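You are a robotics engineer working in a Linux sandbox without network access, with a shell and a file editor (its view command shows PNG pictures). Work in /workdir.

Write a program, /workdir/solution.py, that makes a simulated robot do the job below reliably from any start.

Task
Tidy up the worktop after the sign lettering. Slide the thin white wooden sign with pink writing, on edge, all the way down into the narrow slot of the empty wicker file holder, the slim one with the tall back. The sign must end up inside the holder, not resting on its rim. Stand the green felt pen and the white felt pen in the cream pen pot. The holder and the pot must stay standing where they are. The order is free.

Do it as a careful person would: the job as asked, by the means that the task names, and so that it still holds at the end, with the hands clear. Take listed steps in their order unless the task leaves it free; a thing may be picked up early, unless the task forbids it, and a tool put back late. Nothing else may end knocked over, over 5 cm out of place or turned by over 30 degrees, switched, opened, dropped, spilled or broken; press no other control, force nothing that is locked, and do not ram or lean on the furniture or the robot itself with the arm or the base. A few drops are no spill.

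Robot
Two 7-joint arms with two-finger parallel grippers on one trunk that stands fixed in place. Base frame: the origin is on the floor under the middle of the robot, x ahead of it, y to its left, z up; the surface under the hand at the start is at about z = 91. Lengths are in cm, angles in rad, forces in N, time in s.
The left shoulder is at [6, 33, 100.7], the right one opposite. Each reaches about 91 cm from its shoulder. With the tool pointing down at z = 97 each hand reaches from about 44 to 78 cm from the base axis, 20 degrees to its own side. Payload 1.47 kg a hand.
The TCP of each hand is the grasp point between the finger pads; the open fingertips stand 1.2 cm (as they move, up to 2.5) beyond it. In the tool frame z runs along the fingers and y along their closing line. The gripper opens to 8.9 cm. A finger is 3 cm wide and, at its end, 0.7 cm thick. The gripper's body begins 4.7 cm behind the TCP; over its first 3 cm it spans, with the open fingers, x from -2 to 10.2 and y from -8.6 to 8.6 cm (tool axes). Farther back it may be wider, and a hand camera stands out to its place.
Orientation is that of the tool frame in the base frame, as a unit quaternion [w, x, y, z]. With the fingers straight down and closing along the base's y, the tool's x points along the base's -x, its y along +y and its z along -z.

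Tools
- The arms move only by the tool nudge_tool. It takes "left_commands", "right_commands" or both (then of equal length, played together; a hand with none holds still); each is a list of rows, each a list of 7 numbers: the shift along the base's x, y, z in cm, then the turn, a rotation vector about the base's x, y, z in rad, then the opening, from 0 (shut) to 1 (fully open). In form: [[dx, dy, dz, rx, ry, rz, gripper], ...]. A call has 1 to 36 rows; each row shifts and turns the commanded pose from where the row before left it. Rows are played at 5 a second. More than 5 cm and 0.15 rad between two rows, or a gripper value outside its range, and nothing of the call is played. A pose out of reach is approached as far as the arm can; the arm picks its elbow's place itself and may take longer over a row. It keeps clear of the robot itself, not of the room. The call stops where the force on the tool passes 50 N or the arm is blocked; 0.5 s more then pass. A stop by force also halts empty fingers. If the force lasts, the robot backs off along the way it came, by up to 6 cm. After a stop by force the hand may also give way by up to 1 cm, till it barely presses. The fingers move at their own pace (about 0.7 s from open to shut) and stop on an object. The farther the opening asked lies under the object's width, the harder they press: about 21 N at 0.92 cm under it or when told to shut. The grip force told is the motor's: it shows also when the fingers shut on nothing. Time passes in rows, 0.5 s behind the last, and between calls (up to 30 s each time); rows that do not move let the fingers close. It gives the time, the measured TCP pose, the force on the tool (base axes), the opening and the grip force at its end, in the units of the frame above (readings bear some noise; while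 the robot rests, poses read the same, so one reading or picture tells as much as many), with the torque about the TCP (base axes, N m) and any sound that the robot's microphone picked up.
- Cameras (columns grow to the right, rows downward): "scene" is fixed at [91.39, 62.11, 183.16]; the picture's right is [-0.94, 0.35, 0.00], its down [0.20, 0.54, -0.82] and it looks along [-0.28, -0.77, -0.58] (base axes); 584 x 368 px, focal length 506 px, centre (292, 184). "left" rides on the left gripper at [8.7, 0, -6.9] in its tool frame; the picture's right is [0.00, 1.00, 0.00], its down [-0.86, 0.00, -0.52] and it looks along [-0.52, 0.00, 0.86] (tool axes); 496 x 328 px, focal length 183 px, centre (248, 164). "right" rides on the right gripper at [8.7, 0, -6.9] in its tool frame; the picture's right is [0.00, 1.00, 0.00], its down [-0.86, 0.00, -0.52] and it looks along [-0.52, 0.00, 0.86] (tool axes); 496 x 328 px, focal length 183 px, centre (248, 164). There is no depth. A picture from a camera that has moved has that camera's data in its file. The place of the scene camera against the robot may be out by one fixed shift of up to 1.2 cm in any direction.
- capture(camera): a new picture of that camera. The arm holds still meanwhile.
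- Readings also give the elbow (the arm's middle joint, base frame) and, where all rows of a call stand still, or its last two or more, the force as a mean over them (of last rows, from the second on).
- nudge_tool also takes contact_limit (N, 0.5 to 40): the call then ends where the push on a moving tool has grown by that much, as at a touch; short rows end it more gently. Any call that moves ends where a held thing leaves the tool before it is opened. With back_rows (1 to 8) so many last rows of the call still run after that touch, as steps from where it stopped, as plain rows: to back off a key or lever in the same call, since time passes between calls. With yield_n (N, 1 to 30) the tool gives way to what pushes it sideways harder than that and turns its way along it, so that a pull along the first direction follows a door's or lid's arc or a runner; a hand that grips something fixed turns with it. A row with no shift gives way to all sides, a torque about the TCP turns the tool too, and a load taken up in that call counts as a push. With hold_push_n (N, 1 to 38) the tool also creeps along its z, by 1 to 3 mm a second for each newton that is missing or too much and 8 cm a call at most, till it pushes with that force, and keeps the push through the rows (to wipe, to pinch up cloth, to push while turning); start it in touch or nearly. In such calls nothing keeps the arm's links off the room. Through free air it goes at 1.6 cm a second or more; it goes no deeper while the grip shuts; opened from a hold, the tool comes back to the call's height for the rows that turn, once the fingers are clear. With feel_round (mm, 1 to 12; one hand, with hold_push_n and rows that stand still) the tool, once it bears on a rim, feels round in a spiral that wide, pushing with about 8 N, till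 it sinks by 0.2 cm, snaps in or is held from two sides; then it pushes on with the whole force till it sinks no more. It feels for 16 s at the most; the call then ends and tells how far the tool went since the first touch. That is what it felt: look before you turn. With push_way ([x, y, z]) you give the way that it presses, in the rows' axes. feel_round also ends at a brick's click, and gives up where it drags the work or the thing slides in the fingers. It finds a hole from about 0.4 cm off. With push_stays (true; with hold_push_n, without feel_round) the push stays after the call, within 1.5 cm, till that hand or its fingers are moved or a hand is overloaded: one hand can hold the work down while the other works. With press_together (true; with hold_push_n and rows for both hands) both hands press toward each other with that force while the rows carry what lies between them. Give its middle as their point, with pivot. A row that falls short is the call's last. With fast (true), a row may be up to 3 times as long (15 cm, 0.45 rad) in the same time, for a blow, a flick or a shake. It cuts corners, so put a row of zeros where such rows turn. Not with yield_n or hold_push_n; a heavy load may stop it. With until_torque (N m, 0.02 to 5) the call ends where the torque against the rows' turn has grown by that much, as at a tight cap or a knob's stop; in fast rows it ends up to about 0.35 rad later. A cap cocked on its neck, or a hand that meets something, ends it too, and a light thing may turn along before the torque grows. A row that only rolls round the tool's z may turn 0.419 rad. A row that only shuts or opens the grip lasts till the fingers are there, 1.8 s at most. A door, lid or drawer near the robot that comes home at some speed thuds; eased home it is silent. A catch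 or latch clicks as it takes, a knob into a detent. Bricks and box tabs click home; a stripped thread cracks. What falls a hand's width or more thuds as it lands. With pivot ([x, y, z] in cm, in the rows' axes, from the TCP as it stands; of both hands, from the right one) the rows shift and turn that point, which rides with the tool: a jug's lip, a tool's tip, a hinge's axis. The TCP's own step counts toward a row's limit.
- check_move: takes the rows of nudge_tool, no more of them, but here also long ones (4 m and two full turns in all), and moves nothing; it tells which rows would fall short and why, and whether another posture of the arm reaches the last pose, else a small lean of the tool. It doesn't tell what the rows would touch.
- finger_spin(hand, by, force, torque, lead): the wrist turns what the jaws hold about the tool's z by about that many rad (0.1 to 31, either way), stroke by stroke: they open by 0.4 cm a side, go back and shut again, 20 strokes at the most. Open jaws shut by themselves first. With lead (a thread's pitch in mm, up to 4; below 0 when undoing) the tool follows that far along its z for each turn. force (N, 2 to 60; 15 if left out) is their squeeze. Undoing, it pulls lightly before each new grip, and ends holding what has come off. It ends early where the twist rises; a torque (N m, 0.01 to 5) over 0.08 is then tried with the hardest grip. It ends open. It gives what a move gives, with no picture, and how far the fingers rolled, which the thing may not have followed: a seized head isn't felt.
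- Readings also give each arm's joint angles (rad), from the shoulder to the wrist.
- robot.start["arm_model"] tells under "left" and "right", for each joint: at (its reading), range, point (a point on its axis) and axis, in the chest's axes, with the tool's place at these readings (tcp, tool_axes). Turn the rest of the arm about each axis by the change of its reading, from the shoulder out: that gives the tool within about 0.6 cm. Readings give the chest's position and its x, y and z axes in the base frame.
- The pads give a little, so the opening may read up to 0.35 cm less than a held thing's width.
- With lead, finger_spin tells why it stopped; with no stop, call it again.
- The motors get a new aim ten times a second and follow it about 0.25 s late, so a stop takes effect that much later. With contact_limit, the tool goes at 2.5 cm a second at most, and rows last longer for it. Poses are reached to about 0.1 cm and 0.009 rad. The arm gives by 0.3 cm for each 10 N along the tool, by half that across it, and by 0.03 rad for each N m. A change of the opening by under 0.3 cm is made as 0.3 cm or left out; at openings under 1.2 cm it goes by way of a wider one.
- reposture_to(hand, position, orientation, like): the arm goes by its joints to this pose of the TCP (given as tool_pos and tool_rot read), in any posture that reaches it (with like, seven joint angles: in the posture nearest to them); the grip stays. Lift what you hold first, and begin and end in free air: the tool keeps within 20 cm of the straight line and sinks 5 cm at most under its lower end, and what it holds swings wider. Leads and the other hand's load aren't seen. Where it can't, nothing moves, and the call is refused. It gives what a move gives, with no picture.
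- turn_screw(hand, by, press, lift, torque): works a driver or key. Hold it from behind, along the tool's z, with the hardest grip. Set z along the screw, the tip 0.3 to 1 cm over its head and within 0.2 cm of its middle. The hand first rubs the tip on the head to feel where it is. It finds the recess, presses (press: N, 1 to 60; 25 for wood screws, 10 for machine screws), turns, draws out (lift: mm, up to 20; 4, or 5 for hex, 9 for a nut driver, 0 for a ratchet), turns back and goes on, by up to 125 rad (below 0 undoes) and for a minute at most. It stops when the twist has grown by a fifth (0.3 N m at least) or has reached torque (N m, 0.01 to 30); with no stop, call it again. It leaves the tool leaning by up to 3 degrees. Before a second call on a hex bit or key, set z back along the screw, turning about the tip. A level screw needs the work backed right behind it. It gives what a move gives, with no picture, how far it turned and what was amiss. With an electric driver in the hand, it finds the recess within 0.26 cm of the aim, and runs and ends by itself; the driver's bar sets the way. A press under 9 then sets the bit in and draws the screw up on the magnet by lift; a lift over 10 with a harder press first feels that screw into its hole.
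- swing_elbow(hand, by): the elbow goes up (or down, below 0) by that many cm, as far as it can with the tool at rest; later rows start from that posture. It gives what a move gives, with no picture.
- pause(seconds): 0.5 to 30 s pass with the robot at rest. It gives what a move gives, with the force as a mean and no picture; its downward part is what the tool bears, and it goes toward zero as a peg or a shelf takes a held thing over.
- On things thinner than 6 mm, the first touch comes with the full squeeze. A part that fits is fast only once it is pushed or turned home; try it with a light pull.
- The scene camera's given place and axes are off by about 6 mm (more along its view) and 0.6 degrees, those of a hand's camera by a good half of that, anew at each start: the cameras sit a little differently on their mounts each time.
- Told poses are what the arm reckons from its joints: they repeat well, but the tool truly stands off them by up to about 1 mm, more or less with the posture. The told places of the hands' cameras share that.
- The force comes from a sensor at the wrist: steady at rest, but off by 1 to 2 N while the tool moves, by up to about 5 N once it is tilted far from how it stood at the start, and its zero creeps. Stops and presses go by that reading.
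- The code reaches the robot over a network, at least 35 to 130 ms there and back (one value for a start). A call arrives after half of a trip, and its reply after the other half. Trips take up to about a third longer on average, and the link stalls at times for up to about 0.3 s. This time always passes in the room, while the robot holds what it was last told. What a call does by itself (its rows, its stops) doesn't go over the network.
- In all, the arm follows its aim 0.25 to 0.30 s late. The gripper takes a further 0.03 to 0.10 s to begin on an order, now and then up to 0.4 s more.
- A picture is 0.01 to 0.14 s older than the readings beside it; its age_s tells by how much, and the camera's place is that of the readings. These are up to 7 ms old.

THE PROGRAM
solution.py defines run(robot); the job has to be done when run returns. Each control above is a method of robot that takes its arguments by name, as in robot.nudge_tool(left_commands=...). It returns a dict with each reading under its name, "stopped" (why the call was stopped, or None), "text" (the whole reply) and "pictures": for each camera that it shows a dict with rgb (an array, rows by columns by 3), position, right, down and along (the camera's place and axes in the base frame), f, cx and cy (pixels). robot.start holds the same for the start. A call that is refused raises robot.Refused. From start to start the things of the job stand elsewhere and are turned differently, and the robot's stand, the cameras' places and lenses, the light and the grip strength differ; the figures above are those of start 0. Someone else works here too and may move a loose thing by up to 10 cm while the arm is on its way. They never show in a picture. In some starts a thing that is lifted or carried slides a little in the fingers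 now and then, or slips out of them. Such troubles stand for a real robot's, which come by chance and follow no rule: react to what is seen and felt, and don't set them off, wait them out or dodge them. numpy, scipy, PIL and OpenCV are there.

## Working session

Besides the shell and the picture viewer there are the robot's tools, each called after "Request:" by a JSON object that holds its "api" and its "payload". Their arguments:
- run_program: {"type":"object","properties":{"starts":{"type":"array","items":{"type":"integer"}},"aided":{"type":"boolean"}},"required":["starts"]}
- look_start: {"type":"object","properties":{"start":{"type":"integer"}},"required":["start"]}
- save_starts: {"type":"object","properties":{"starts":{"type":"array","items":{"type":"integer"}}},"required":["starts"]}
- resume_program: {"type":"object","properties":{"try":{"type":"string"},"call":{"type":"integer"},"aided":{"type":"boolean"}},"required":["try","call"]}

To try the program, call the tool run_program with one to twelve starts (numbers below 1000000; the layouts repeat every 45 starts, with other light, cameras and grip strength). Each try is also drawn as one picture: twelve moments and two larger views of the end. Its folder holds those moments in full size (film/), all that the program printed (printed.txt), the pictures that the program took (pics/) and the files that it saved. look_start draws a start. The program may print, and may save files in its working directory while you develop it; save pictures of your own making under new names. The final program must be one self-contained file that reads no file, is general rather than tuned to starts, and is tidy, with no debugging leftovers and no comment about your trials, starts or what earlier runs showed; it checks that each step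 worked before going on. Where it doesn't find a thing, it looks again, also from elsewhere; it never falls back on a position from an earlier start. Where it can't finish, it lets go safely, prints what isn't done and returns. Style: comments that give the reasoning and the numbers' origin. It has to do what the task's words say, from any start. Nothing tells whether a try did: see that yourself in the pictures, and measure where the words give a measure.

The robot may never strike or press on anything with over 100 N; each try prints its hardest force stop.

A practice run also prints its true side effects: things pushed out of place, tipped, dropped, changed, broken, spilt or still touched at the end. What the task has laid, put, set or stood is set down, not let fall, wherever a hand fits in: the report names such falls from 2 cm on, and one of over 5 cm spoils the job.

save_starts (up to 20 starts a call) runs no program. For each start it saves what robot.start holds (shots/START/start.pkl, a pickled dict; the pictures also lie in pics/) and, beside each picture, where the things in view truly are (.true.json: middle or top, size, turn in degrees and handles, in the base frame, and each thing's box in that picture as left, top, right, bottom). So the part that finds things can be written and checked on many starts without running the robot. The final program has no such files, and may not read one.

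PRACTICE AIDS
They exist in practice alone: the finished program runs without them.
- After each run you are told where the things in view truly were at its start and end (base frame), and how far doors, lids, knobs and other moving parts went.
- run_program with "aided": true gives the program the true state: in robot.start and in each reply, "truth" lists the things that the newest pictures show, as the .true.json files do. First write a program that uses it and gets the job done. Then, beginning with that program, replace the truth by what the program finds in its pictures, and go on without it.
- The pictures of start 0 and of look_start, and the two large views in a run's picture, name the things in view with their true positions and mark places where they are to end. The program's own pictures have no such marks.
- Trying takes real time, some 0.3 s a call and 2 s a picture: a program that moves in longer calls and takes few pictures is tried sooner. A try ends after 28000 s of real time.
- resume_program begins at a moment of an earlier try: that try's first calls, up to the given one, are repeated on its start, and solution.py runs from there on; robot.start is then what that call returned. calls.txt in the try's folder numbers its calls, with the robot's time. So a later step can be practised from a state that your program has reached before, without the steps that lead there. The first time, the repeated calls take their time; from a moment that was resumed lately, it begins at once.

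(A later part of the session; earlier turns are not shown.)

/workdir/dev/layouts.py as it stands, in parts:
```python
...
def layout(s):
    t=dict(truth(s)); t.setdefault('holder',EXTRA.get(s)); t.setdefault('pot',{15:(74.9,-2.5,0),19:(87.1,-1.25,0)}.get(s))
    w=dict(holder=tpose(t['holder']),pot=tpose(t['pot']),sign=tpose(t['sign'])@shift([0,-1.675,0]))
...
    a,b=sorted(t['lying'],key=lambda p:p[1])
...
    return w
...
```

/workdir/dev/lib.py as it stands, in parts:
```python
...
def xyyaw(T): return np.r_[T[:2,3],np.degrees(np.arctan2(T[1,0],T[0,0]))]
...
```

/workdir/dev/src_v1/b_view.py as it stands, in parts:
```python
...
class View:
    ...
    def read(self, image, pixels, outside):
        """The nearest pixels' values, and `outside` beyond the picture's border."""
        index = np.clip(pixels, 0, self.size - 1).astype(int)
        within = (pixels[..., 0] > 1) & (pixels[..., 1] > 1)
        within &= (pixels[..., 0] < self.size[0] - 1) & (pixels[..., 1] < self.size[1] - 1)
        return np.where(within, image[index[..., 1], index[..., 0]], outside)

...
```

```bash
cd /workdir; cat dev/src/e_robot.py dev/src/f_scene.py
```

```text
# ---------------------------------------------------------------- driving the robot

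class Arms:
    """The robot's controls, with the latest readings and what each hand is told to do."""

    def __init__(self, robot):
        self.robot, self.readings = robot, robot.start
        self.asked = dict.fromkeys(HANDS, FULL_OPEN)
        self.holding = None  # the hand that holds something
        self.mounts = {name: np.zeros(6) for name in ("scene",) + HANDS}

    def joints(self, hand):
        return np.array(self.readings[hand + "_joint angles"], float)

    def width(self, hand):
        return float(self.readings[hand + "_opening"])

    def tool(self, hand):
        w, x, y, z = self.readings[hand + "_tool_rot"]
        pose = shift(self.readings[hand + "_tool_pos"])
        pose[:3, :3] = Rotation.from_quat([x, y, z, w]).as_matrix()
        return pose

    def view(self, name, picture=None):
        if picture is None:
            picture = self.robot.capture(camera=name)["pictures"][name]
        balls = [arm_balls(hand, self.joints(hand), hand_balls(self.width(hand))) for hand in HANDS]
        return View(name, picture, self.mounts, [np.concatenate(part) for part in zip(*balls)])

    def views(self):
        return [self.view(name) for name in self.mounts]

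    def _call(self, control, **arguments):
        """Runs a control and tells why it was stopped, if it was."""
        try:
            self.readings = getattr(self.robot, control)(**arguments)
        except self.robot.Refused as refusal:
            raise Trouble(f"{control} was refused: {refusal}") from None
        # The thinnest grip reads 0.4 cm, and fingers that are told to shut do so once the thing is gone.
        if self.holding and self.width(self.holding) < 0.15:
            self.holding = None
            raise Trouble("it slipped out of the fingers")
        return self.readings["stopped"]

    def wait(self, seconds):
        self._call("pause", seconds=seconds)

    def set_fingers(self, hand, width):
        self.asked[hand] = width
        self._call("nudge_tool", **{hand + "_commands": [[0.0] * 6 + [width / FULL_OPEN]] * 3})

    def straight(self, hand, goal, step=1.5, touch=None):
        """A straight move in rows of `step` cm. With `touch` (N) it ends at a touch; tells if it was stopped."""
        way, spin = difference(self.tool(hand), goal)
        count = int(max(np.linalg.norm(way) / step, np.linalg.norm(spin) / (0.05 * step))) + 1
        row = (np.r_[way, spin] / count).tolist() + [self.asked[hand] / FULL_OPEN]
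        options = {"contact_limit": touch} if touch else {}
        for done in range(0, count, 36):
            if self._call("nudge_tool", **{hand + "_commands": [row] * min(count - done, 36)}, **options):
                return True
        return False

    def along(self, hand, way):
        """Goes through postures in steps so short that the arm keeps to the line between them."""
        for start, end in zip(way, way[1:]):
            count = int(np.abs(end - start).max() / (0.35 if self.holding == hand else 0.6)) + 1
            for q in np.linspace(start, end, count + 1)[1:]:
                pose = tool_at(hand, q)
                x, y, z, w = Rotation.from_matrix(pose[:3, :3]).as_quat().tolist()
                stopped = self._call("reposture_to", hand=hand, position=pose[:3, 3].tolist(),
                                     orientation=[w, x, y, z], like=q.tolist())
                if stopped:
                    raise Trouble(f"the {hand} arm was stopped: {stopped}")


# ---------------------------------------------------------------- what is where

VESSELS = {"green pen": "pot", "white pen": "pot", "sign": "holder"}  # the job: what goes where
REDS = ("red pen 1", "red pen 2")  # these stand in the pot already

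# How a thing can rest: its pose then, the heights at which to cut through it, and how far it may lean (rad).
Stance = namedtuple("Stance", "pose heights lean")
UPRIGHT = np.eye(4)
STANCES = {
    HOLDER: [Stance(UPRIGHT, (2, 10, 18, 27), 0)],
    POT: [Stance(UPRIGHT, (2, 8), 0)],
    PEN: [Stance(shift((0, 0, PEN_RADIUS)) @ turn(Y, np.pi / 2), (PEN_RADIUS,), 0)],
    # Fallen, the sign lies flat on its writing, or on its back, propped up 12 degrees by the hanger, or leans on a thing.
    SIGN: [Stance(UPRIGHT, (1.5, 4, 7), 0),
           Stance(shift((0, 4.25, BOARD[Y])) @ turn(X, np.pi / 2), (0.5,), 0),
           Stance(shift((0, -4.25, BOARD[Y])) @ turn(X, np.radians(-78)), (0.7, 1.3, 1.9), 0)]
          + [Stance(shift((0, 0, 0.15)) @ turn(X, lean), (1, 3, 5), 0.3) for lean in (-0.7, -0.3, 0.3, 0.7)],
}
# Likely slides and turns of a held thing between the pads, in the tool's axes.
IN_HAND = np.array([0.5, 0.1, 0.5, 0.03, 0.2, 0.05])


def shape_of(name):
    return {"holder": HOLDER, "pot": POT, "sign": SIGN}.get(name, PEN)


def colour_of(name):
    return name.split()[0] if name.startswith(("green", "red")) else "pale"


def settle(views, name, pose, others, play, lean=0):
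    """Fits a thing that rests on the worktop, free to slide by about `play` cm and to turn."""
    pivot = shift(pose[:3, 3]) @ turn(Z, np.arctan2(pose[Y, X], pose[X, X]))
    freedom = np.array([play, play, 0, lean, 0, play / 10])
    return fit(views, shape_of(name), colour_of(name), pose, others, freedom, pivot)[:2]


class Scene:
    def __init__(self):
        self.poses = {}  # where each thing was last seen
        self.stowed = set()  # the things known to be in their vessels
        self.handled = set()  # the things that have been lifted
        self.bare = np.zeros((0, 2))  # places that are surely bare worktop

    def things(self, without=()):
        return [(shape_of(name), pose) for name, pose in self.poses.items() if name not in without]

    def boxes(self, without=()):
        return [part for shape, pose in self.things(without) for part in thing_boxes(shape, pose)]

    def contents(self, vessel):
        """Names of the things that are in a vessel."""
        return [name for name in self.poses if VESSELS.get(name, "pot") == vessel and (name in self.stowed or name in REDS)]

    def find(self, name, views, near=False):
        """Looks for a thing on the worktop, everywhere or near where it was; tells whether it is there.

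        A thing shows more than 0.7 of its outline in clear pictures, and chance likenesses under 0.5.
        """
        shape, old = shape_of(name), self.poses.get(name)
        others = self.things([name] + self.contents(name))
        found = []
        if old is not None:
            pose, share = settle(views, name, old, others, 0.5)
            found.append((share + 0.07, pose))  # where pictures leave a doubt, it has not moved
        # The sign falls over only when it is handled.
        for stance in STANCES[shape] if name in self.handled else STANCES[shape][:1]:
            for guess in guesses(views, shape, colour_of(name), stance, others, old if near else None):
                pose, share = settle(views, name, guess, others, 2, stance.lean)
                found.append((share - stance.lean / 5, pose))
        share, pose = max(found, key=lambda result: result[0])
        note('find', name, share, pose, np.array([f[0] for f in found[:1] + sorted(found[1:], key=lambda f: -f[0])[:2]]))
        if share < 0.55:
            return False
        if old is not None and shape is PEN and pose[:3, Z] @ old[:3, Z] < 0:
            pose = pose @ turn(X, np.pi)  # keeps the ends' names
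        self.poses[name] = shift(pose[:3, 3]) if shape is POT else pose
        return True

    def find_in_pot(self, name, views):
        """Looks for a pen's end above the pot's rim; tells whether it is there."""
        tops = np.stack(np.meshgrid(*[np.arange(-4.6, 4.7, 0.2)] * 2, [POT_FLOOR + 2 * PEN_HALF]), -1).reshape(-1, 3)
        tops = tops[np.linalg.norm(tops[:, :2], axis=1) < 4.7]
        # An end far from the middle belongs to a pen that leans on the rim.
        out = np.linalg.norm(tops[:, :2], axis=1, keepdims=True)
        feet = tops * np.where(out < 2.7, 1, 1.8 / np.maximum(out, 2.7))
        feet[:, Z] = POT_FLOOR
        tops, feet = tops + self.poses["pot"][:3, 3], feet + self.poses["pot"][:3, 3]
        lines = feet[:, None] + (tops - feet)[:, None] * np.linspace(0.72, 0.97, 6)[:, None]
        score = streaks(views, name.split()[0], lines, 1.0, self.things((name, "pot") + REDS * (name != "white pen")))
        for other in set(self.contents("pot")) - {name}:
            score[PEN.gap(place(inverse(self.poses[other]), lines[:, -1])) < 0.6] = 0
        best = score.argmax()
        note('inpot', name, score[best], tops[best])
        if score[best] < 0.25:
            return False
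        weights = np.maximum(score - 0.7 * score[best], 0) * (np.linalg.norm(tops - tops[best], axis=1) < 0.8)
        top, foot = np.average(tops, 0, weights), np.average(feet, 0, weights)
        self.poses[name] = aim(foot, top - foot, (0, 1, 0)) @ shift((0, 0, PEN_HALF))
        return True

    def find_in_holder(self, views):
        """Looks into the slot for the board's top edge, as deep as it is when the sign stands or leans on the floor."""
        edge = [(x, 0, BOARD[Z]) for x in range(-7, 8)]
        poses = np.array([self.poses["holder"] @ shift((x, 0, z)) @ turn(Z, np.radians(yaw))
                          for x in np.arange(-3.9, 4, 0.3) for z in (0, HOLDER_FLOOR) for yaw in range(66, 115, 3)])
        score = streaks(views, "white", place(poses, edge), 0.8, [], thing_boxes(HOLDER, self.poses["holder"]))
        note('inholder', score.max(), place(poses[score.argmax()], [(0, 0, 8.5)]))
        return score.max() > 0.4

    def in_vessel(self, name, views):
        if VESSELS[name] not in self.poses:
            return False
        return self.find_in_holder(views) if name == "sign" else self.find_in_pot(name, views)

    def survey(self, views, carried=None):
        """Finds all things anew, and which of them are stowed; returns the names of those that do not show."""
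        for name in ("holder", "pot"):
            if not self.find(name, views):
                self.poses.pop(name, None)
        for name in REDS:
            self.poses.pop(name, None)
        for name in ("sign",) + REDS + ("green pen", "white pen"):
            if name in REDS:
                if "pot" in self.poses:
                    self.find_in_pot(name, views)
            elif name != carried and not (name in self.stowed and self.in_vessel(name, views)):
                if name in self.stowed:
                    self.stowed.remove(name)
                    self.poses.pop(name, None)
                if not self.find(name, views):
                    self.poses.pop(name, None)
                    if name in self.handled and self.in_vessel(name, views):
                        self.stowed.add(name)
        return {"holder", "pot", *VESSELS} - self.poses.keys() - self.stowed

    def confirm(self, name, views):
        """Measures a thing again and returns how it has to be moved from where it was thought to be.

        More than 1.2 cm is beyond the errors of measuring, so someone has moved it.
        """
        old = self.poses[name]
        if not self.find(name, views, near=True):
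            raise Trouble(f"the {name} does not show where it was")
        distance, angle = apart(old, self.poses[name])
        if distance > 1.2 or angle > 0.15:
            raise Trouble(f"the {name} has been moved by {distance:.0f} cm")
        return self.poses[name] @ inverse(old)

    def confirm_hold(self, name, views, pads):
        """Measures a thing that hangs in the fingers; it may have slid or swung between the pads."""
        old, others = self.poses[name], self.things([name])
        found = []
        for slide, swing in [(0, 0), (1.5, 0), (-1.5, 0)] + [(0, sign * 0.2 * k) for k in range(1, 8) for sign in (1, -1)]:
            guess = pads @ shift((slide, 0, 0)) @ turn(Y, swing) @ inverse(pads) @ old
            pose, share, _ = fit(views, shape_of(name), colour_of(name), guess, others, IN_HAND, pads)
            found.append((share + (0.07 if slide == swing == 0 else 0), pose))
            if found[0][0] > 0.65:
                break
        share, self.poses[name] = max(found, key=lambda result: result[0])
        note('hold', name, share, self.poses[name], len(found), np.array(apart(old, self.poses[name])))
        if share < 0.3:
            self.poses[name] = old
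            raise Trouble(f"the {name} does not show in the hand")

    def goals(self, name):
        vessel = VESSELS[name]
        if vessel not in self.poses:
            raise Trouble(f"the {vessel} was not found")
        if name == "sign":
            return slot_places(self.poses[vessel])
        return pot_places(self.poses[vessel], [self.poses[pen] for pen in self.contents(vessel)])

    def rests(self, name):
        """Places on bare worktop to set a thing down, those first that are near it and have most room round them."""
        shape, chance = shape_of(name), np.random.default_rng(0)
        if not len(self.bare):
            return []
        spots = np.unique(self.bare.round(), axis=0)
        middles = np.c_[chance.choice(spots, 400), np.full(400, TOP)]
        poses = shift(middles) @ turn(Z, chance.uniform(0, 2 * np.pi, 400)) @ STANCES[shape][0].pose
        balls, ground = thing_balls(shape, np.eye(4)), KDTree(spots)
        # Bare patches are 6 cm wide and 4 cm apart.
        good = ground.query(place(poses, balls[:, :3])[..., :2])[0].max(1) < 3
        good &= room(poses, balls, self.boxes([name]) + [MAST]) > 3
        ring = middles[:, None, :2] + rod(NONE, (0, 0, 1), 12, 12)[0][:, :2]
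        costs = 0.03 * apart(poses, self.poses[name])[0] + 2 * (ground.query(ring)[0] > 3).mean(1)
        return [Place(poses[i], raised(poses[i], LIFT), costs[i]) for i in np.argsort(costs) if good[i]]
```

```bash
cd /workdir; cat dev/src/g_job.py dev/src/z_dev.py; cat dev/lib.py dev/layouts.py dev/t13.py dev/showlog.py
```

```text
# ---------------------------------------------------------------- the job

def lookout(hand, x, y, z, yaw, pitch):
    """A tool pose `pitch` degrees up from straight down, camera on top; given for the left arm."""
    side = 1 if hand == "left" else -1
    return shift((x, side * y, z)) @ turn(Z, np.radians(side * yaw)) @ turn(Y, np.radians(180 - pitch)) @ turn(Z, np.pi)


# Lookouts high over the things: from the side, from the front, and from where an idle arm waits.
# Their turns differ widely, which the calibration needs.
PARK = (38, 44, 135, -40, 70)
LOOKOUTS = ((44, 24, 127, 90, 10), (48, 16, 132, 0, 55), PARK)
ELSEWHERE = ((64, 22, 134, -10, 45), (56, 42, 132, 10, 30), PARK)
WORKTOP = box(np.eye(4), (20, -200, 0), (200, 200, TOP))
UNSEEN = box(np.eye(4), (20, -200, 0), (200, 200, TOP + BACK_TOP))  # where anything might stand
TRIES = 7  # for each thing


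class Job:
    def __init__(self, robot):
        self.arms, self.scene = Arms(robot), Scene()
        self.grips = {name: sign_grips() if name == "sign" else pen_grips() for name in VESSELS}
        self.carried = self.grip = None  # name of the held thing, and the grip on it as last measured
        self.balked = []  # places that a thing would not go down to

    # -------- moving and looking

    def obstacles(self, hand, without=(), parked=False):
        other = OTHER[hand]
        q = postures(other, lookout(other, *PARK))[0] if parked else self.arms.joints(other)
        return arm_boxes(other, q) + self.scene.boxes(without)

    def track(self):
        """Moves the carried thing's known pose along with the hand."""
        if self.arms.holding:
            self.scene.poses[self.carried] = self.arms.tool(self.arms.holding) @ inverse(self.grip.pose)

    def travel(self, hand, goal):
        """Takes an arm to a posture. A carried thing keeps over the worktop where it can, in case it slips."""
        balls, without, toll = hand_balls(self.arms.width(hand)), [], lambda tools: np.zeros(1)
        if self.arms.holding == hand:
            load = thing_balls(shape_of(self.carried), inverse(self.grip.pose))
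            balls, without = np.vstack([balls, load]), [self.carried]
            ground = KDTree(np.vstack([self.scene.bare] + [pose[:2, 3] for _, pose in self.scene.things(without)]))

            def toll(tools):
                return np.maximum(ground.query(place(tools, load[:, :3]).mean(1)[:, :2])[0] - 5, 0) / 4
        floor = WORKTOP if "holder" in self.scene.poses else UNSEEN
        way = route(hand, self.arms.joints(hand), goal, balls, self.obstacles(hand, without) + [floor], toll)
        self.arms.along(hand, way)
        self.track()

    def go_to(self, hand, spot):
        pose = lookout(hand, *spot)
        if apart(self.arms.tool(hand), pose)[0] > 1:
            self.travel(hand, postures(hand, pose)[0])

    def tour(self, lookouts):
        """Pictures from each free hand at the lookouts, and from the scene camera; the arms end parked."""
        views = []
        for hand in sorted(HANDS, key=lambda h: abs(self.arms.tool(h)[Y, 3])):
            if hand == self.arms.holding:
                views.append(self.arms.view(hand))
                continue
            for spot in lookouts:
                try:
                    self.go_to(hand, spot)
                    views.append(self.arms.view(hand))
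                except Trouble as trouble:
                    print(f"A lookout is left out: {trouble}.")
        return views + [self.arms.view("scene")]

    def survey(self, views):
        carried = self.carried if self.arms.holding else None
        if self.scene.survey(views, carried):
            self.scene.survey(views + self.tour(ELSEWHERE), carried)

    def begin(self):
        """Lifts both hands over the things, calibrates the cameras and finds everything."""
        arms = self.arms
        views = [arms.view(name, picture) for name, picture in arms.robot.start["pictures"].items()]
        for hand in HANDS:
            tool = arms.tool(hand)
            arms.straight(hand, raised(tool, max(TOP + BACK_TOP + 5 - tool[Z, 3], 0)), 3)
            arms.set_fingers(hand, 0)
        views += self.tour(LOOKOUTS)
        self.scene.bare = calibrate(views, arms.mounts)
        self.survey(views)

    # -------- planning

    def ways(self, name, places, holds, taking):
        """The visits to the places for each (hand, grip) that has any."""
        obstacles = {hand: self.obstacles(hand, [name], parked=True) for hand in HANDS}
        found = {}
        for hand, grip in holds if places else ():
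            balls = hand_balls(grip.gaping if taking else grip.loose)
            if some := visits(hand, grip, places, balls, obstacles[hand]):
                found[hand, grip] = some
        return found

    def holds(self, name):
        return list(itertools.product(HANDS, self.grips[name]))

    def plan(self, name, takes, indirect):
        """The easiest move into the thing's vessel, and True.

        If no grip serves at both ends and `indirect` allows it: the easiest move to a
        bare place from which another grip does, and False.
        """
        goals = self.scene.goals(name)
        for balked in self.balked:
            goals = [goal._replace(cost=goal.cost + 3 * np.allclose(goal.low, balked, atol=0.7)) for goal in goals]
        if move := easiest(takes, self.ways(name, goals, takes, False)):
            return move, True
        puts, found = self.ways(name, goals, self.holds(name), False) if indirect else {}, []
        for rest in self.scene.rests(name) if takes and puts else ():
            onward = easiest(self.ways(name, lifts(shape_of(name), rest.low), puts, True), puts)
            if onward and (move := easiest(takes, self.ways(name, [rest], takes, False))):
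                found.append((move.cost + onward.cost, move))
                if len(found) == 8:
                    break
        if not found:
            raise Trouble("no grip serves to bring it there")
        return min(found, key=lambda result: result[0])[1], False

    # -------- taking and putting

    def measure_hold(self, views):
        hand = self.arms.holding
        self.track()
        tool = self.arms.tool(hand)
        self.scene.confirm_hold(self.carried, views, tool @ shift((0, 0, fingertip(self.arms.width(hand)) - 1)))
        self.grip = self.grip.at(inverse(self.scene.poses[self.carried]) @ tool)

    def take(self, name, move):
        arms, scene, hand, grip = self.arms, self.scene, move.hand, move.grip
        scene.poses[name] = move.take.place.low
        self.go_to(OTHER[hand], PARK)
        arms.set_fingers(hand, grip.gaping)
        self.travel(hand, move.take.back)
        scene.confirm(name, arms.views())
        goal = scene.poses[name] @ grip.pose
        try:
            if arms.straight(hand, goal @ shift((0, 0, -3))) or arms.straight(hand, goal, 0.5, 4):
                grip.cost += 1
                raise Trouble("the fingers met something on the way to it")
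            scene.confirm(name, arms.views())  # someone may have moved it while the fingers came
            arms.set_fingers(hand, 0)
            note('shut', name, arms.width(hand), arms.readings[hand + '_contact_force'])
            if abs(arms.width(hand) - grip.held) > 0.23 + 0.1 * grip.held:
                grip.cost += 1
                raise Trouble(f"the fingers shut to {arms.width(hand):.1f} cm, not to {grip.held}")
        except Trouble:
            arms.set_fingers(hand, grip.gaping)
            arms.straight(hand, drawn_back(goal))
            raise
        arms.holding, self.carried, self.grip = hand, name, grip.at(inverse(scene.poses[name]) @ arms.tool(hand))
        scene.handled.add(name)
        arms.straight(hand, raised(goal, LIFT), 0.8)

    def lower(self, goal):
        """Lowers the held thing toward a pose until it touches; tells how high above that pose it is then."""
        arms, hand = self.arms, self.arms.holding
        tool = goal @ self.grip.pose
        # The force reads up to 2 N wrong in motion, so the last stretch, with the finer limit, is slow.
        touched = arms.straight(hand, raised(tool, 0.7), 0.5, 2.5) or arms.straight(hand, raised(tool, -1.2), 0.12, 1.5)
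        self.track()
        note('down', self.carried, touched, self.scene.poses[self.carried], arms.tool(hand)[:3, 3] - tool[:3, 3], arms.readings[hand + '_contact_force'])
        return arms.tool(hand)[Z, 3] - tool[Z, 3] if touched else -np.inf

    def let_go(self):
        hand, self.arms.holding, self.carried = self.arms.holding, None, None
        self.arms.set_fingers(hand, self.grip.loose)
        self.arms.straight(hand, drawn_back(self.arms.tool(hand)), 0.8)

    def put(self, visit, vessel):
        """Sets the held thing down in a vessel, or on the worktop if that is None."""
        arms, scene, hand, name = self.arms, self.scene, self.arms.holding, self.carried
        self.travel(hand, visit.high)
        views, planned = arms.views(), self.grip.pose
        self.measure_hold(views)
        distance, angle = apart(planned, self.grip.pose)
        if distance > 2.5 or angle > 0.2:
            raise Trouble("it has slid in the fingers")
        moved = scene.confirm(vessel, views) if vessel else np.eye(4)
        high = moved @ visit.place.high @ self.grip.pose
        arms.straight(hand, high, 0.8)
        height = self.lower(moved @ visit.place.low)
        try:
            if abs(height) > 1:
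                self.balked.append(visit.place.low)
                raise Trouble("it did not come to rest at the right depth")
            if vessel:  # on the worktop beside a vessel that has been moved, the touch would feel the same
                scene.confirm(vessel, arms.views())
        except Trouble:
            arms.straight(hand, high, 0.8)
            raise
        self.let_go()

    def stow(self, name, indirect):
        """Brings a thing one move nearer to its vessel, from the worktop or from the hand."""
        arms, scene = self.arms, self.scene
        if not arms.holding:
            if name not in scene.poses:
                raise Trouble("it was not found")
            takes = self.ways(name, lifts(shape_of(name), scene.poses[name]), self.holds(name), True)
            move = self.plan(name, takes, indirect)[0]
            note('plan', move.cost, move.hand, move.grip.held, move.grip.pose[:3, 2], move.take.back, move.put.high)
            self.take(name, move)
        hand = arms.holding
        self.measure_hold(arms.views())
        move, final = self.plan(name, {(hand, self.grip): [Visit(None, 0, arms.joints(hand), None)]}, True)
        note('plan2', move.cost, final, move.put.high, move.put.place.low[:3, 3])
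        self.put(move.put, VESSELS[name] if final else None)
        if final:
            scene.stowed.add(name)
        else:
            self.survey(self.tour(LOOKOUTS))

    def recover(self, name):
        """After a trouble: lets things settle, gets the hands clear of them and looks at everything again."""
        arms, scene = self.arms, self.scene
        arms.wait(1.5)
        self.track()
        if self.carried and not arms.holding:
            self.carried = None
            del scene.poses[name]
        for hand in HANDS:
            if hand != arms.holding and arms.tool(hand)[Z, 3] < TOP + 20:
                arms.straight(hand, raised(arms.tool(hand), LIFT), 0.8, 4)
        if not arms.holding and name not in scene.stowed:
            scene.find(name, arms.views())  # so that the arms keep off it on their way
        self.survey(self.tour(LOOKOUTS))

    def work(self):
        """Stows the things in turn. One that gives trouble waits for the others, unless it is in the hand."""
        tries = Counter()
        while waiting := [name for name in VESSELS if name not in self.scene.stowed and tries[name] < TRIES]:
            name = self.carried if self.carried else min(waiting, key=tries.__getitem__)
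            if name not in waiting:
                return
            tries[name] += 1
            try:
                self.stow(name, tries[name] > 1 or len(waiting) == 1)
                if len(self.scene.stowed) == len(VESSELS):
                    self.survey(self.tour(LOOKOUTS))  # which takes out of `stowed` what does not show in its vessel
            except Trouble as trouble:
                print(f"The {name}: {trouble}.")
                note('TROUBLE', name)
                self.recover(name)


def run(robot):
    job = Job(robot)
    job.begin()
    job.work()
    print('RESULT', job.scene.stowed)


# ---- development harness (not part of the final program)
import pickle, time, traceback
np.set_printoptions(precision=2, suppress=True, linewidth=220)
_S = {'truth': [], 't': 0, 'log': [], 'calls': 0, 'st': None}
def _fmt(a):
    if isinstance(a, np.ndarray) and a.shape == (4, 4):
        return f"<{a[:3,3]} x{a[:3,0]} z{a[:3,2]}>"
    return f"{a:.2f}" if isinstance(a, float) else str(a)
def _tr(kind):
    return [f"{t['centre']} y{t['yaw']} t{t['tilt']}" for t in _S['truth'] if t['name'] == kind and 'centre' in t]
def note(*a):
    line = f"[{_S['calls']}|{_S['t']:.0f}] " + ' '.join(_fmt(x) for x in a)
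    if len(a) > 1 and isinstance(a[1], str) and _S['truth']:
        kind = {'sign': 'wooden plaque', 'holder': 'leaflet basket', 'pot': 'pen pot'}.get(a[1], 'felt pen')
        P = [x for x in a if isinstance(x, np.ndarray) and x.shape == (4, 4)]
        T = [t for t in _S['truth'] if t['name'] == kind and 'centre' in t]
        if P and T:
            c = place(P[0], [{'sign': (0, 1.675, 7.66), 'holder': (0, 0, 14.8), 'pot': (0, 0, 5)}.get(a[1], (0, 0, 0))])[0]
            t = min(T, key=lambda t: np.linalg.norm(c - t['centre']))
            line += f"  ERR {c - t['centre']} true yaw {t['yaw']} tilt {t['tilt']}"
        elif T: line += f"  TRUE {_tr(kind)}"
    print(line, flush=True)
class _Proxy:
    def __init__(s, r): s._r = r; s.start = r.start; s.Refused = r.Refused; _S['st'] = r.start; _S['truth'] = r.start.get('truth', [])
    def __getattr__(s, n):
        def f(**k):
            _S['calls'] += 1
            out = getattr(s._r, n)(**k)
            _S['truth'] = out.get('truth', _S['truth']); _S['t'] = out.get('t', _S['t'])
            if n == 'capture': _keep(k['camera'], out['pictures'][k['camera']])
            elif 't' in out:
                _S['st'] = out
                if out.get('stopped'): print('   stopped:', out['stopped'][:110])
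            return out
        return f
def _keep(name, pic):
    _S['log'].append(dict(name=name, pic=pic, truth=_S['truth'], call=_S['calls'], st={k: v for k, v in _S['st'].items() if k not in ('pictures', 'arm_model', 'truth', 'text')}))
_run = run
def run(robot):
    p = _Proxy(robot); t = time.process_time()
    for c, pic in robot.start['pictures'].items(): _keep(c, pic)
    try: _run(p)
    except Exception: print(traceback.format_exc()[-900:])
    finally: pickle.dump(_S['log'], open('log.pkl', 'wb'))
    print('cpu', round(time.process_time() - t), 'pics', len(_S['log']), ' ' * 1500, '.')
import sys,glob,time; sys.path.insert(0,'/workdir/dev')
from common import truth,load,grid,pickle,Image
for _f in sorted(glob.glob('/workdir/dev/src/[a-w]_*.py')): exec(compile(open(_f).read(),_f,'exec'))
np.set_printoptions(precision=2,suppress=True,linewidth=200)
def rballs(st):
    b=[arm_balls(h,st[h+'_joint angles'],hand_balls(st[h+'_opening'])) for h in HANDS]
    return np.vstack([x[0] for x in b]),np.concatenate([x[1] for x in b])
def views_of(run):
    L=pickle.load(open(run+'/log.pkl','rb')); mounts={c:np.zeros(6) for c in('scene','left','right')}
    return [View(e['name'],e['pic'],mounts,rballs(e['st'])) for e in L],mounts,L
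def save(ims,n): Image.fromarray(grid([np.clip(i,0,255).astype(np.uint8) for i in ims],n)).save('/workdir/dev/m.png')
def cached(run):
    import os
    V,M,L=views_of(run); f=run+'/mounts.pkl'
    if os.path.exists(f): M.update(pickle.load(open(f,'rb')))
    else: calibrate(V[:10],M); pickle.dump(M,open(f,'wb'))
    return V,M,L
def xyyaw(T): return np.r_[T[:2,3],np.degrees(np.arctan2(T[1,0],T[0,0]))]
def tpose(t): return shift([t[0],t[1],91])@turn(Z,np.radians(t[2]))
def wrap(a): return (a+180)%360-180
def overlay(v,things,k=2,centre=None,size=(160,120)):
    if centre is None: x0,y0,w,h=0,0,*v.size
    else: u=v.project(np.array(centre,float)); w,h=size; x0,y0=u[0]-w/2,u[1]-h/2
    im=cv2.warpAffine(v.rgb.astype(np.uint8),np.array([[k,0,-k*x0+(k-1)/2],[0,k,-k*y0+(k-1)/2]],float),(int(w*k),int(h*k)),flags=cv2.INTER_CUBIC)
    for shape,pose in things:
        p,_,_=shape.outline(pose,v.camera()[:3,3])
        for u in (v.project(p)-[x0,y0])*k-.5:
            if abs(u).max()<1e4: cv2.circle(im,tuple((u*16).astype(int)),12,(255,0,255),-1,cv2.LINE_AA,4)
    return im
def note(*a): pass
EXTRA={4:(81.15,-2.13,65.4),11:(90.2,17.05,54.4),21:(78.07,1.27,-98.3),25:(73.1,-39.6,-137.2),26:(88.4,15.55,-82.3),27:(84.2,20.8,-58.5),40:(84.9,2.0,112.1),7:(91.2,29.9,158.)}
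def layout(s):
    t=dict(truth(s)); t.setdefault('holder',EXTRA.get(s)); t.setdefault('pot',{15:(74.9,-2.5,0),19:(87.1,-1.25,0)}.get(s))
    w=dict(holder=tpose(t['holder']),pot=tpose(t['pot']),sign=tpose(t['sign'])@shift([0,-1.675,0]))
    for k in(1,-1): w['red%d'%k]=w['pot']@shift([1.61*(k>0),-1.61*(k<0),7.5])
    a,b=sorted(t['lying'],key=lambda p:p[1])
    w['green']=tpose((a[0],a[1],a[2]+90))@STANCES[PEN][0].pose; w['white']=tpose((b[0],b[1],b[2]+90))@STANCES[PEN][0].pose
    return w
def pose(p,yaw,pitch): return shift(p)@turn(Z,np.radians(yaw))@turn(Y,np.radians(180-pitch))@turn(Z,np.pi)
_Q=postures('left',pose((38,44,135),-40,70)); PARK=_Q[strain(_Q).argmin()]
exec(open('/workdir/dev/lib.py').read()); exec(open('/workdir/dev/layouts.py').read())
class FR:
    start={'left_joint angles':PARK,'right_joint angles':PARK}
exec(open('/workdir/dev/src/g_job.py').read())
def job_of(s):
    w=layout(s); j=Job(FR()); j.scene.poses={'holder':w['holder'],'pot':shift(w['pot'][:3,3]),'sign':w['sign'],'green pen':w['green'],'white pen':w['white'],REDS[0]:w['red1'],REDS[1]:w['red-1']}
    g=floor_grid(4.).reshape(-1,3); e=w['green'][1,3]-5
    g=g[(g[:,1]>e+3.5)&(g[:,1]<e+62)&(g[:,0]>w['green'][0,3]-8)]
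    j.scene.bare=g[np.min([box_gap(b,g) for b in j.scene.boxes()],0)>5][:,:2]
    return j
if __name__=='__main__':
  for s in map(int,sys.argv[1:]):
    j=job_of(s); S=j.scene; out=[]
    for n in('green pen','white pen','sign'):
      for leg in range(2):
        t=time.time()
        try:
            m,final=j.plan(n,j.ways(n,lifts(shape_of(n),S.poses[n]),j.holds(n),True),True); S.poses[n]=m.put.place.low
            out.append(f"{n[:5]} {m.cost:.1f} {m.hand[0]}{m.grip.held if n=='sign' else ''}{'' if final else ' REST'} {time.time()-t:.0f}s")
            if final: S.stowed.add(n); break
        except Trouble as e: out.append(f'{n[:5]} NONE'); break
    print(s,' | '.join(out),flush=True)
import sys; sys.path.insert(0,'/workdir/dev')
from common import *
L=pickle.load(open(sys.argv[1]+'/log.pkl','rb'))
idx=[int(a) for a in sys.argv[2:]] or range(len(L))
ims=[]
for i in idx:
    e=L[i]; im=cv2.resize(e['pic']['rgb'],(496,328)); cv2.putText(im,f"{i} {e['name']}",(5,20),0,.6,(255,255,0),2); ims.append(im)
Image.fromarray(grid(ims,3)).save('/workdir/dev/m.png')
```

View /workdir/start0/pics/000_scene.png

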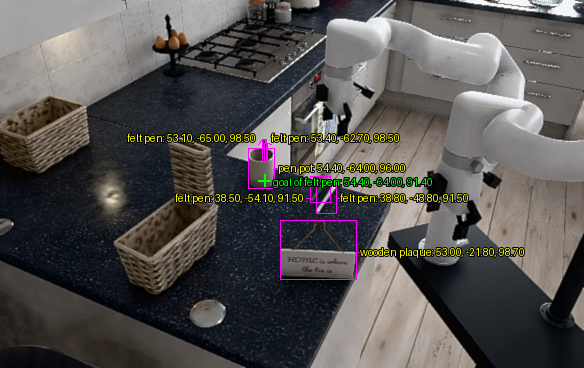

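```bash
cd /workdir; ls runs | tail -12; cat dev/common.py; cat > dev/t22.py <<'E'
exec(open('/workdir/dev/lib.py').read()); exec(open('/workdir/dev/layouts.py').read())
for s in range(45):
    w=layout(s)
    print(s,*[f"{k}:{np.round(xyyaw(w[k])).astype(int)}" for k in('holder','sign')],'pot',np.round(w['pot'][:2,3]).astype(int),*[f"{k}:{np.round(w[k][:2,3]).astype(int)} {np.degrees(np.arctan2(w[k][1,2],w[k][0,2])):.0f}" for k in('green','white')])
E
OMP_NUM_THREADS=1 python dev/t22.py | sed 's/  */ /g'
```

```text
017_start25
017_start26
017_start27
017_start37
017_start40
017_start7
017_start9
018_start16
019_start16
020_start2
020_start42
020_start6
import json,pickle,numpy as np,cv2,os
from PIL import Image
def load(s): return pickle.load(open(f'/workdir/shots/{s}/start.pkl','rb'))
_T={}
def truth(s):
    """things of layout s (merged over the starts with the same layout)"""
    if s in _T: return _T[s]
    out={'lying':[], 'red':[]}
    for k in range(s%45,1000,45):
        if not os.path.exists(f'/workdir/shots/{k}'): continue
        for c in ['scene','right','left']:
            for t in json.load(open(f'/workdir/shots/{k}/pics/000_{c}.true.json'))['things']:
                p=t.get('centre',t.get('top'))
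                if t['name']=='leaflet basket': out['holder']=(p[0],p[1],t['yaw'])
                elif t['name'] in('band pot','pen pot'): out['pot']=(p[0],p[1],t['yaw'])
                elif t['name']=='wooden plaque': out['sign']=(p[0],p[1],t['yaw'])
                elif t['name']=='felt pen':
                    key='lying' if t['tilt']>45 else 'red'
                    e=(p[0],p[1],t['yaw'])
                    if e not in out[key]: out[key].append(e)
    _T[s]=out
    return out
def proj(p,P):
    d=np.asarray(P,float)-np.asarray(p['position'])
    z=d@np.asarray(p['along'])
    return np.stack([p['cx']+p['f']*(d@np.asarray(p['right']))/z,p['cy']+p['f']*(d@np.asarray(p['down']))/z],-1)
def place(pts,x,y,yaw,z=91.):
    c,s=np.cos(np.radians(yaw)),np.sin(np.radians(yaw))
    return np.asarray(pts,float)@np.array([[c,s,0],[-s,c,0],[0,0,1]])+[x,y,z]
def ray(p,u,v):
    d=np.asarray(p['along'])+(u-p['cx'])/p['f']*np.asarray(p['right'])+(v-p['cy'])/p['f']*np.asarray(p['down'])
    return d/np.linalg.norm(d)
def grid(ims,n):
    ims=list(ims)
    while len(ims)%n: ims.append(ims[0]*0)
    return np.vstack([np.hstack(ims[i:i+n]) for i in range(0,len(ims),n)])
def loadpic(path):
    p=json.load(open(path.replace('.png','.json')))
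    for k in('position','right','down','along'): p[k]=np.array(p[k])
    p['rgb']=np.array(Image.open(path).convert('RGB'))
    return p
0 holder:[ 86 -37 129] sign:[ 54 -20 158] pot [ 54 -64] green:[ 38 -54] 45 white:[ 39 -49] 45
1 holder:[80 9 -5] sign:[53 30 54] pot [77 -9] green:[ 60 -21] 90 white:[ 57 -17] 90
2 holder:[ 54 27 -78] sign:[ 81 30 123] pot [70 0] green:[ 56 -16] 90 white:[ 52 -12] 90
3 holder:[48 14 -2] sign:[ 67 13 166] pot [ 79 -14] green:[ 60 -16] 90 white:[ 57 -12] 90
4 holder:[81 -2 65] sign:[ 54 24 139] pot [ 78 -18] green:[ 60 -21] 90 white:[ 57 -17] 90
5 holder:[ 76 21 -36] sign:[ 44 24 -123] pot [78 0] green:[ 56 -16] 90 white:[ 52 -12] 90
6 holder:[ 53 13 -42] sign:[ 79 25 125] pot [82 -3] green:[ 56 -16] 90 white:[ 52 -12] 90
7 holder:[ 91 30 158] sign:[53 22 62] pot [82 9] green:[ 60 -11] 90 white:[57 -7] 90
8 holder:[ 72 19 -155] sign:[ 34 19 -144] pot [ 81 -21] green:[ 50 -26] 90 white:[ 47 -22] 90
9 holder:[47 14 16] sign:[ 67 19 124] pot [87 -4] green:[ 50 -16] 90 white:[ 47 -12] 90
10 holder:[ 60 11 137] sign:[69 33 61] pot [84 -8] green:[ 56 -16] 90 white:[ 52 -12] 90
11 holder:[90 17 54] sign:[ 65 25 -147] pot [68 -7] green:[ 60 -16] 90 white:[ 57 -12] 90
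12 holder:[ 63 7 -68] sign:[ 38 21 -122] pot [ 83 -14] green:[ 50 -26] 90 white:[ 47 -22] 90
13 holder:[ 78 16 136] sign:[ 41 7 -71] pot [ 78 -12] green:[ 56 -21] 90 white:[ 52 -17] 90
14 holder:[ 88 14 176] sign:[ 52 23 -61] pot [ 69 -10] green:[ 60 -26] 90 white:[ 57 -22] 90
15 holder:[ 54 1 167] sign:[ 64 26 -176] pot [75 -2] green:[ 50 -26] 90 white:[ 47 -22] 90
16 holder:[48 9 90] sign:[48 20 16] pot [ 71 -12] green:[ 46 -21] 90 white:[ 42 -17] 90
17 holder:[ 54 18 -12] sign:[49 38 10] pot [76 14] green:[ 56 -11] 90 white:[52 -7] 90
18 holder:[ 59 16 -75] sign:[ 49 35 105] pot [62 -2] green:[ 56 -16] 90 white:[ 52 -12] 90
19 holder:[ 43 16 -101] sign:[ 49 40 -127] pot [87 -1] green:[ 56 -11] 90 white:[52 -7] 90
20 holder:[ 68 5 120] sign:[76 30 26] pot [ 73 -32] green:[ 46 -12] 45 white:[46 -6] 45
21 holder:[ 78 1 -98] sign:[ 52 21 -84] pot [ 54 -18] green:[ 46 -21] 90 white:[ 42 -17] 90
22 holder:[65 12 99] sign:[51 30 55] pot [ 84 -10] green:[ 66 -21] 90 white:[ 62 -17] 90
23 holder:[ 86 7 146] sign:[ 47 27 172] pot [70 -2] green:[ 60 -21] 90 white:[ 57 -17] 90
24 holder:[ 82 18 -155] sign:[ 53 24 -127] pot [89 -7] green:[ 60 -21] 90 white:[ 57 -17] 90
25 holder:[ 73 -40 -137] sign:[ 56 -15 -88] pot [ 63 -59] green:[ 35 -51] 45 white:[ 35 -45] 45
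26 holder:[ 88 16 -82] sign:[ 70 24 100] pot [82 2] green:[ 60 -16] 90 white:[ 57 -12] 90
27 holder:[ 84 21 -58] sign:[67 27 83] pot [78 -3] green:[ 60 -16] 90 white:[ 57 -12] 90
28 holder:[59 9 35] sign:[46 27 -8] pot [86 3] green:[ 60 -16] 90 white:[ 57 -12] 90
29 holder:[51 17 58] sign:[ 74 34 -126] pot [ 72 -15] green:[ 60 -16] 90 white:[ 57 -12] 90
30 holder:[72 13 48] sign:[ 37 6 -78] pot [62 -4] green:[ 46 -21] 90 white:[ 42 -17] 90
31 holder:[61 12 32] sign:[ 61 33 -51] pot [ 82 -14] green:[ 66 -16] 90 white:[ 62 -12] 90
32 holder:[ 61 13 132] sign:[ 36 15 153] pot [ 74 -21] green:[ 46 -31] 90 white:[ 42 -27] 90
33 holder:[ 34 9 -57] sign:[ 59 31 -172] pot [83 -9] green:[ 46 -21] 90 white:[ 42 -17] 90
34 holder:[ 86 -7 -51] sign:[ 79 29 -93] pot [ 76 -34] green:[ 46 -12] 45 white:[46 -6] 45
35 holder:[ 49 7 -138] sign:[ 70 18 -108] pot [ 86 -10] green:[ 56 -21] 90 white:[ 52 -17] 90
36 holder:[ 81 11 164] sign:[71 24 88] pot [ 69 -20] green:[ 60 -21] 90 white:[ 57 -17] 90
37 holder:[ 67 13 -76] sign:[ 43 24 -121] pot [ 85 -10] green:[ 60 -21] 90 white:[ 57 -17] 90
38 holder:[52 8 67] sign:[ 50 31 -25] pot [ 86 -12] green:[ 60 -16] 90 white:[ 57 -12] 90
39 holder:[ 59 2 112] sign:[56 21 15] pot [78 -9] green:[ 60 -21] 90 white:[ 57 -17] 90
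40 holder:[ 85 2 112] sign:[ 69 28 -162] pot [ 86 -21] green:[ 60 -21] 90 white:[ 57 -17] 90
41 holder:[ 72 4 120] sign:[ 59 25 -63] pot [53 2] green:[ 56 -16] 90 white:[ 52 -12] 90
42 holder:[ 54 3 -88] sign:[77 16 28] pot [80 -3] green:[ 56 -16] 90 white:[ 52 -12] 90
43 holder:[ 72 -27 3] sign:[ 57 -6 -99] pot [ 65 -64] green:[ 35 -51] 45 white:[ 35 -45] 45
44 holder:[ 82 17 -171] sign:[53 15 -4] pot [78 -5] green:[ 60 -21] 90 white:[ 57 -17] 90
```

Request:
{"api": "look_start", "payload": {"start": 6}}

```text
t: 0.0
left_tool_pos: [33.17, 20.83, 123.97]
left_tool_rot: [0.0, 0.0, 1.0, 0.0]
left_contact_force: [0.0, 0.0, 0.0]
left_torque: [0.0, 0.0, 0.0]
left_opening: 8.88
left_grasp_force: 0.0
left_joint angles: [1.173, -0.501, -0.436, 1.634, -0.222, 1.96, -2.442]
left_elbow: [4.21, 42.99, 128.7]
right_tool_pos: [36.39, -14.42, 116.77]
right_tool_rot: [0.0, 0.001, 1.0, 0.0]
right_contact_force: [0.0, 0.0, 0.0]
right_torque: [0.0, 0.0, 0.0]
right_opening: 8.88
right_grasp_force: 0.0
right_joint angles: [1.094, -0.393, -0.396, 1.812, -0.15, 1.693, -2.435]
right_elbow: [4.7, -39.9, 129.6]
chest position: [-0.0, -0.01, 100.7]
chest axes: [[1.0, 0.0, 0.0], [0.0, 1.0, 0.0], [0.0, 0.0, 1.0]]
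pictures: runs/021_start6/pics/000_scene.png, runs/021_start6/pics/000_right.png, runs/021_start6/pics/000_left.png
```

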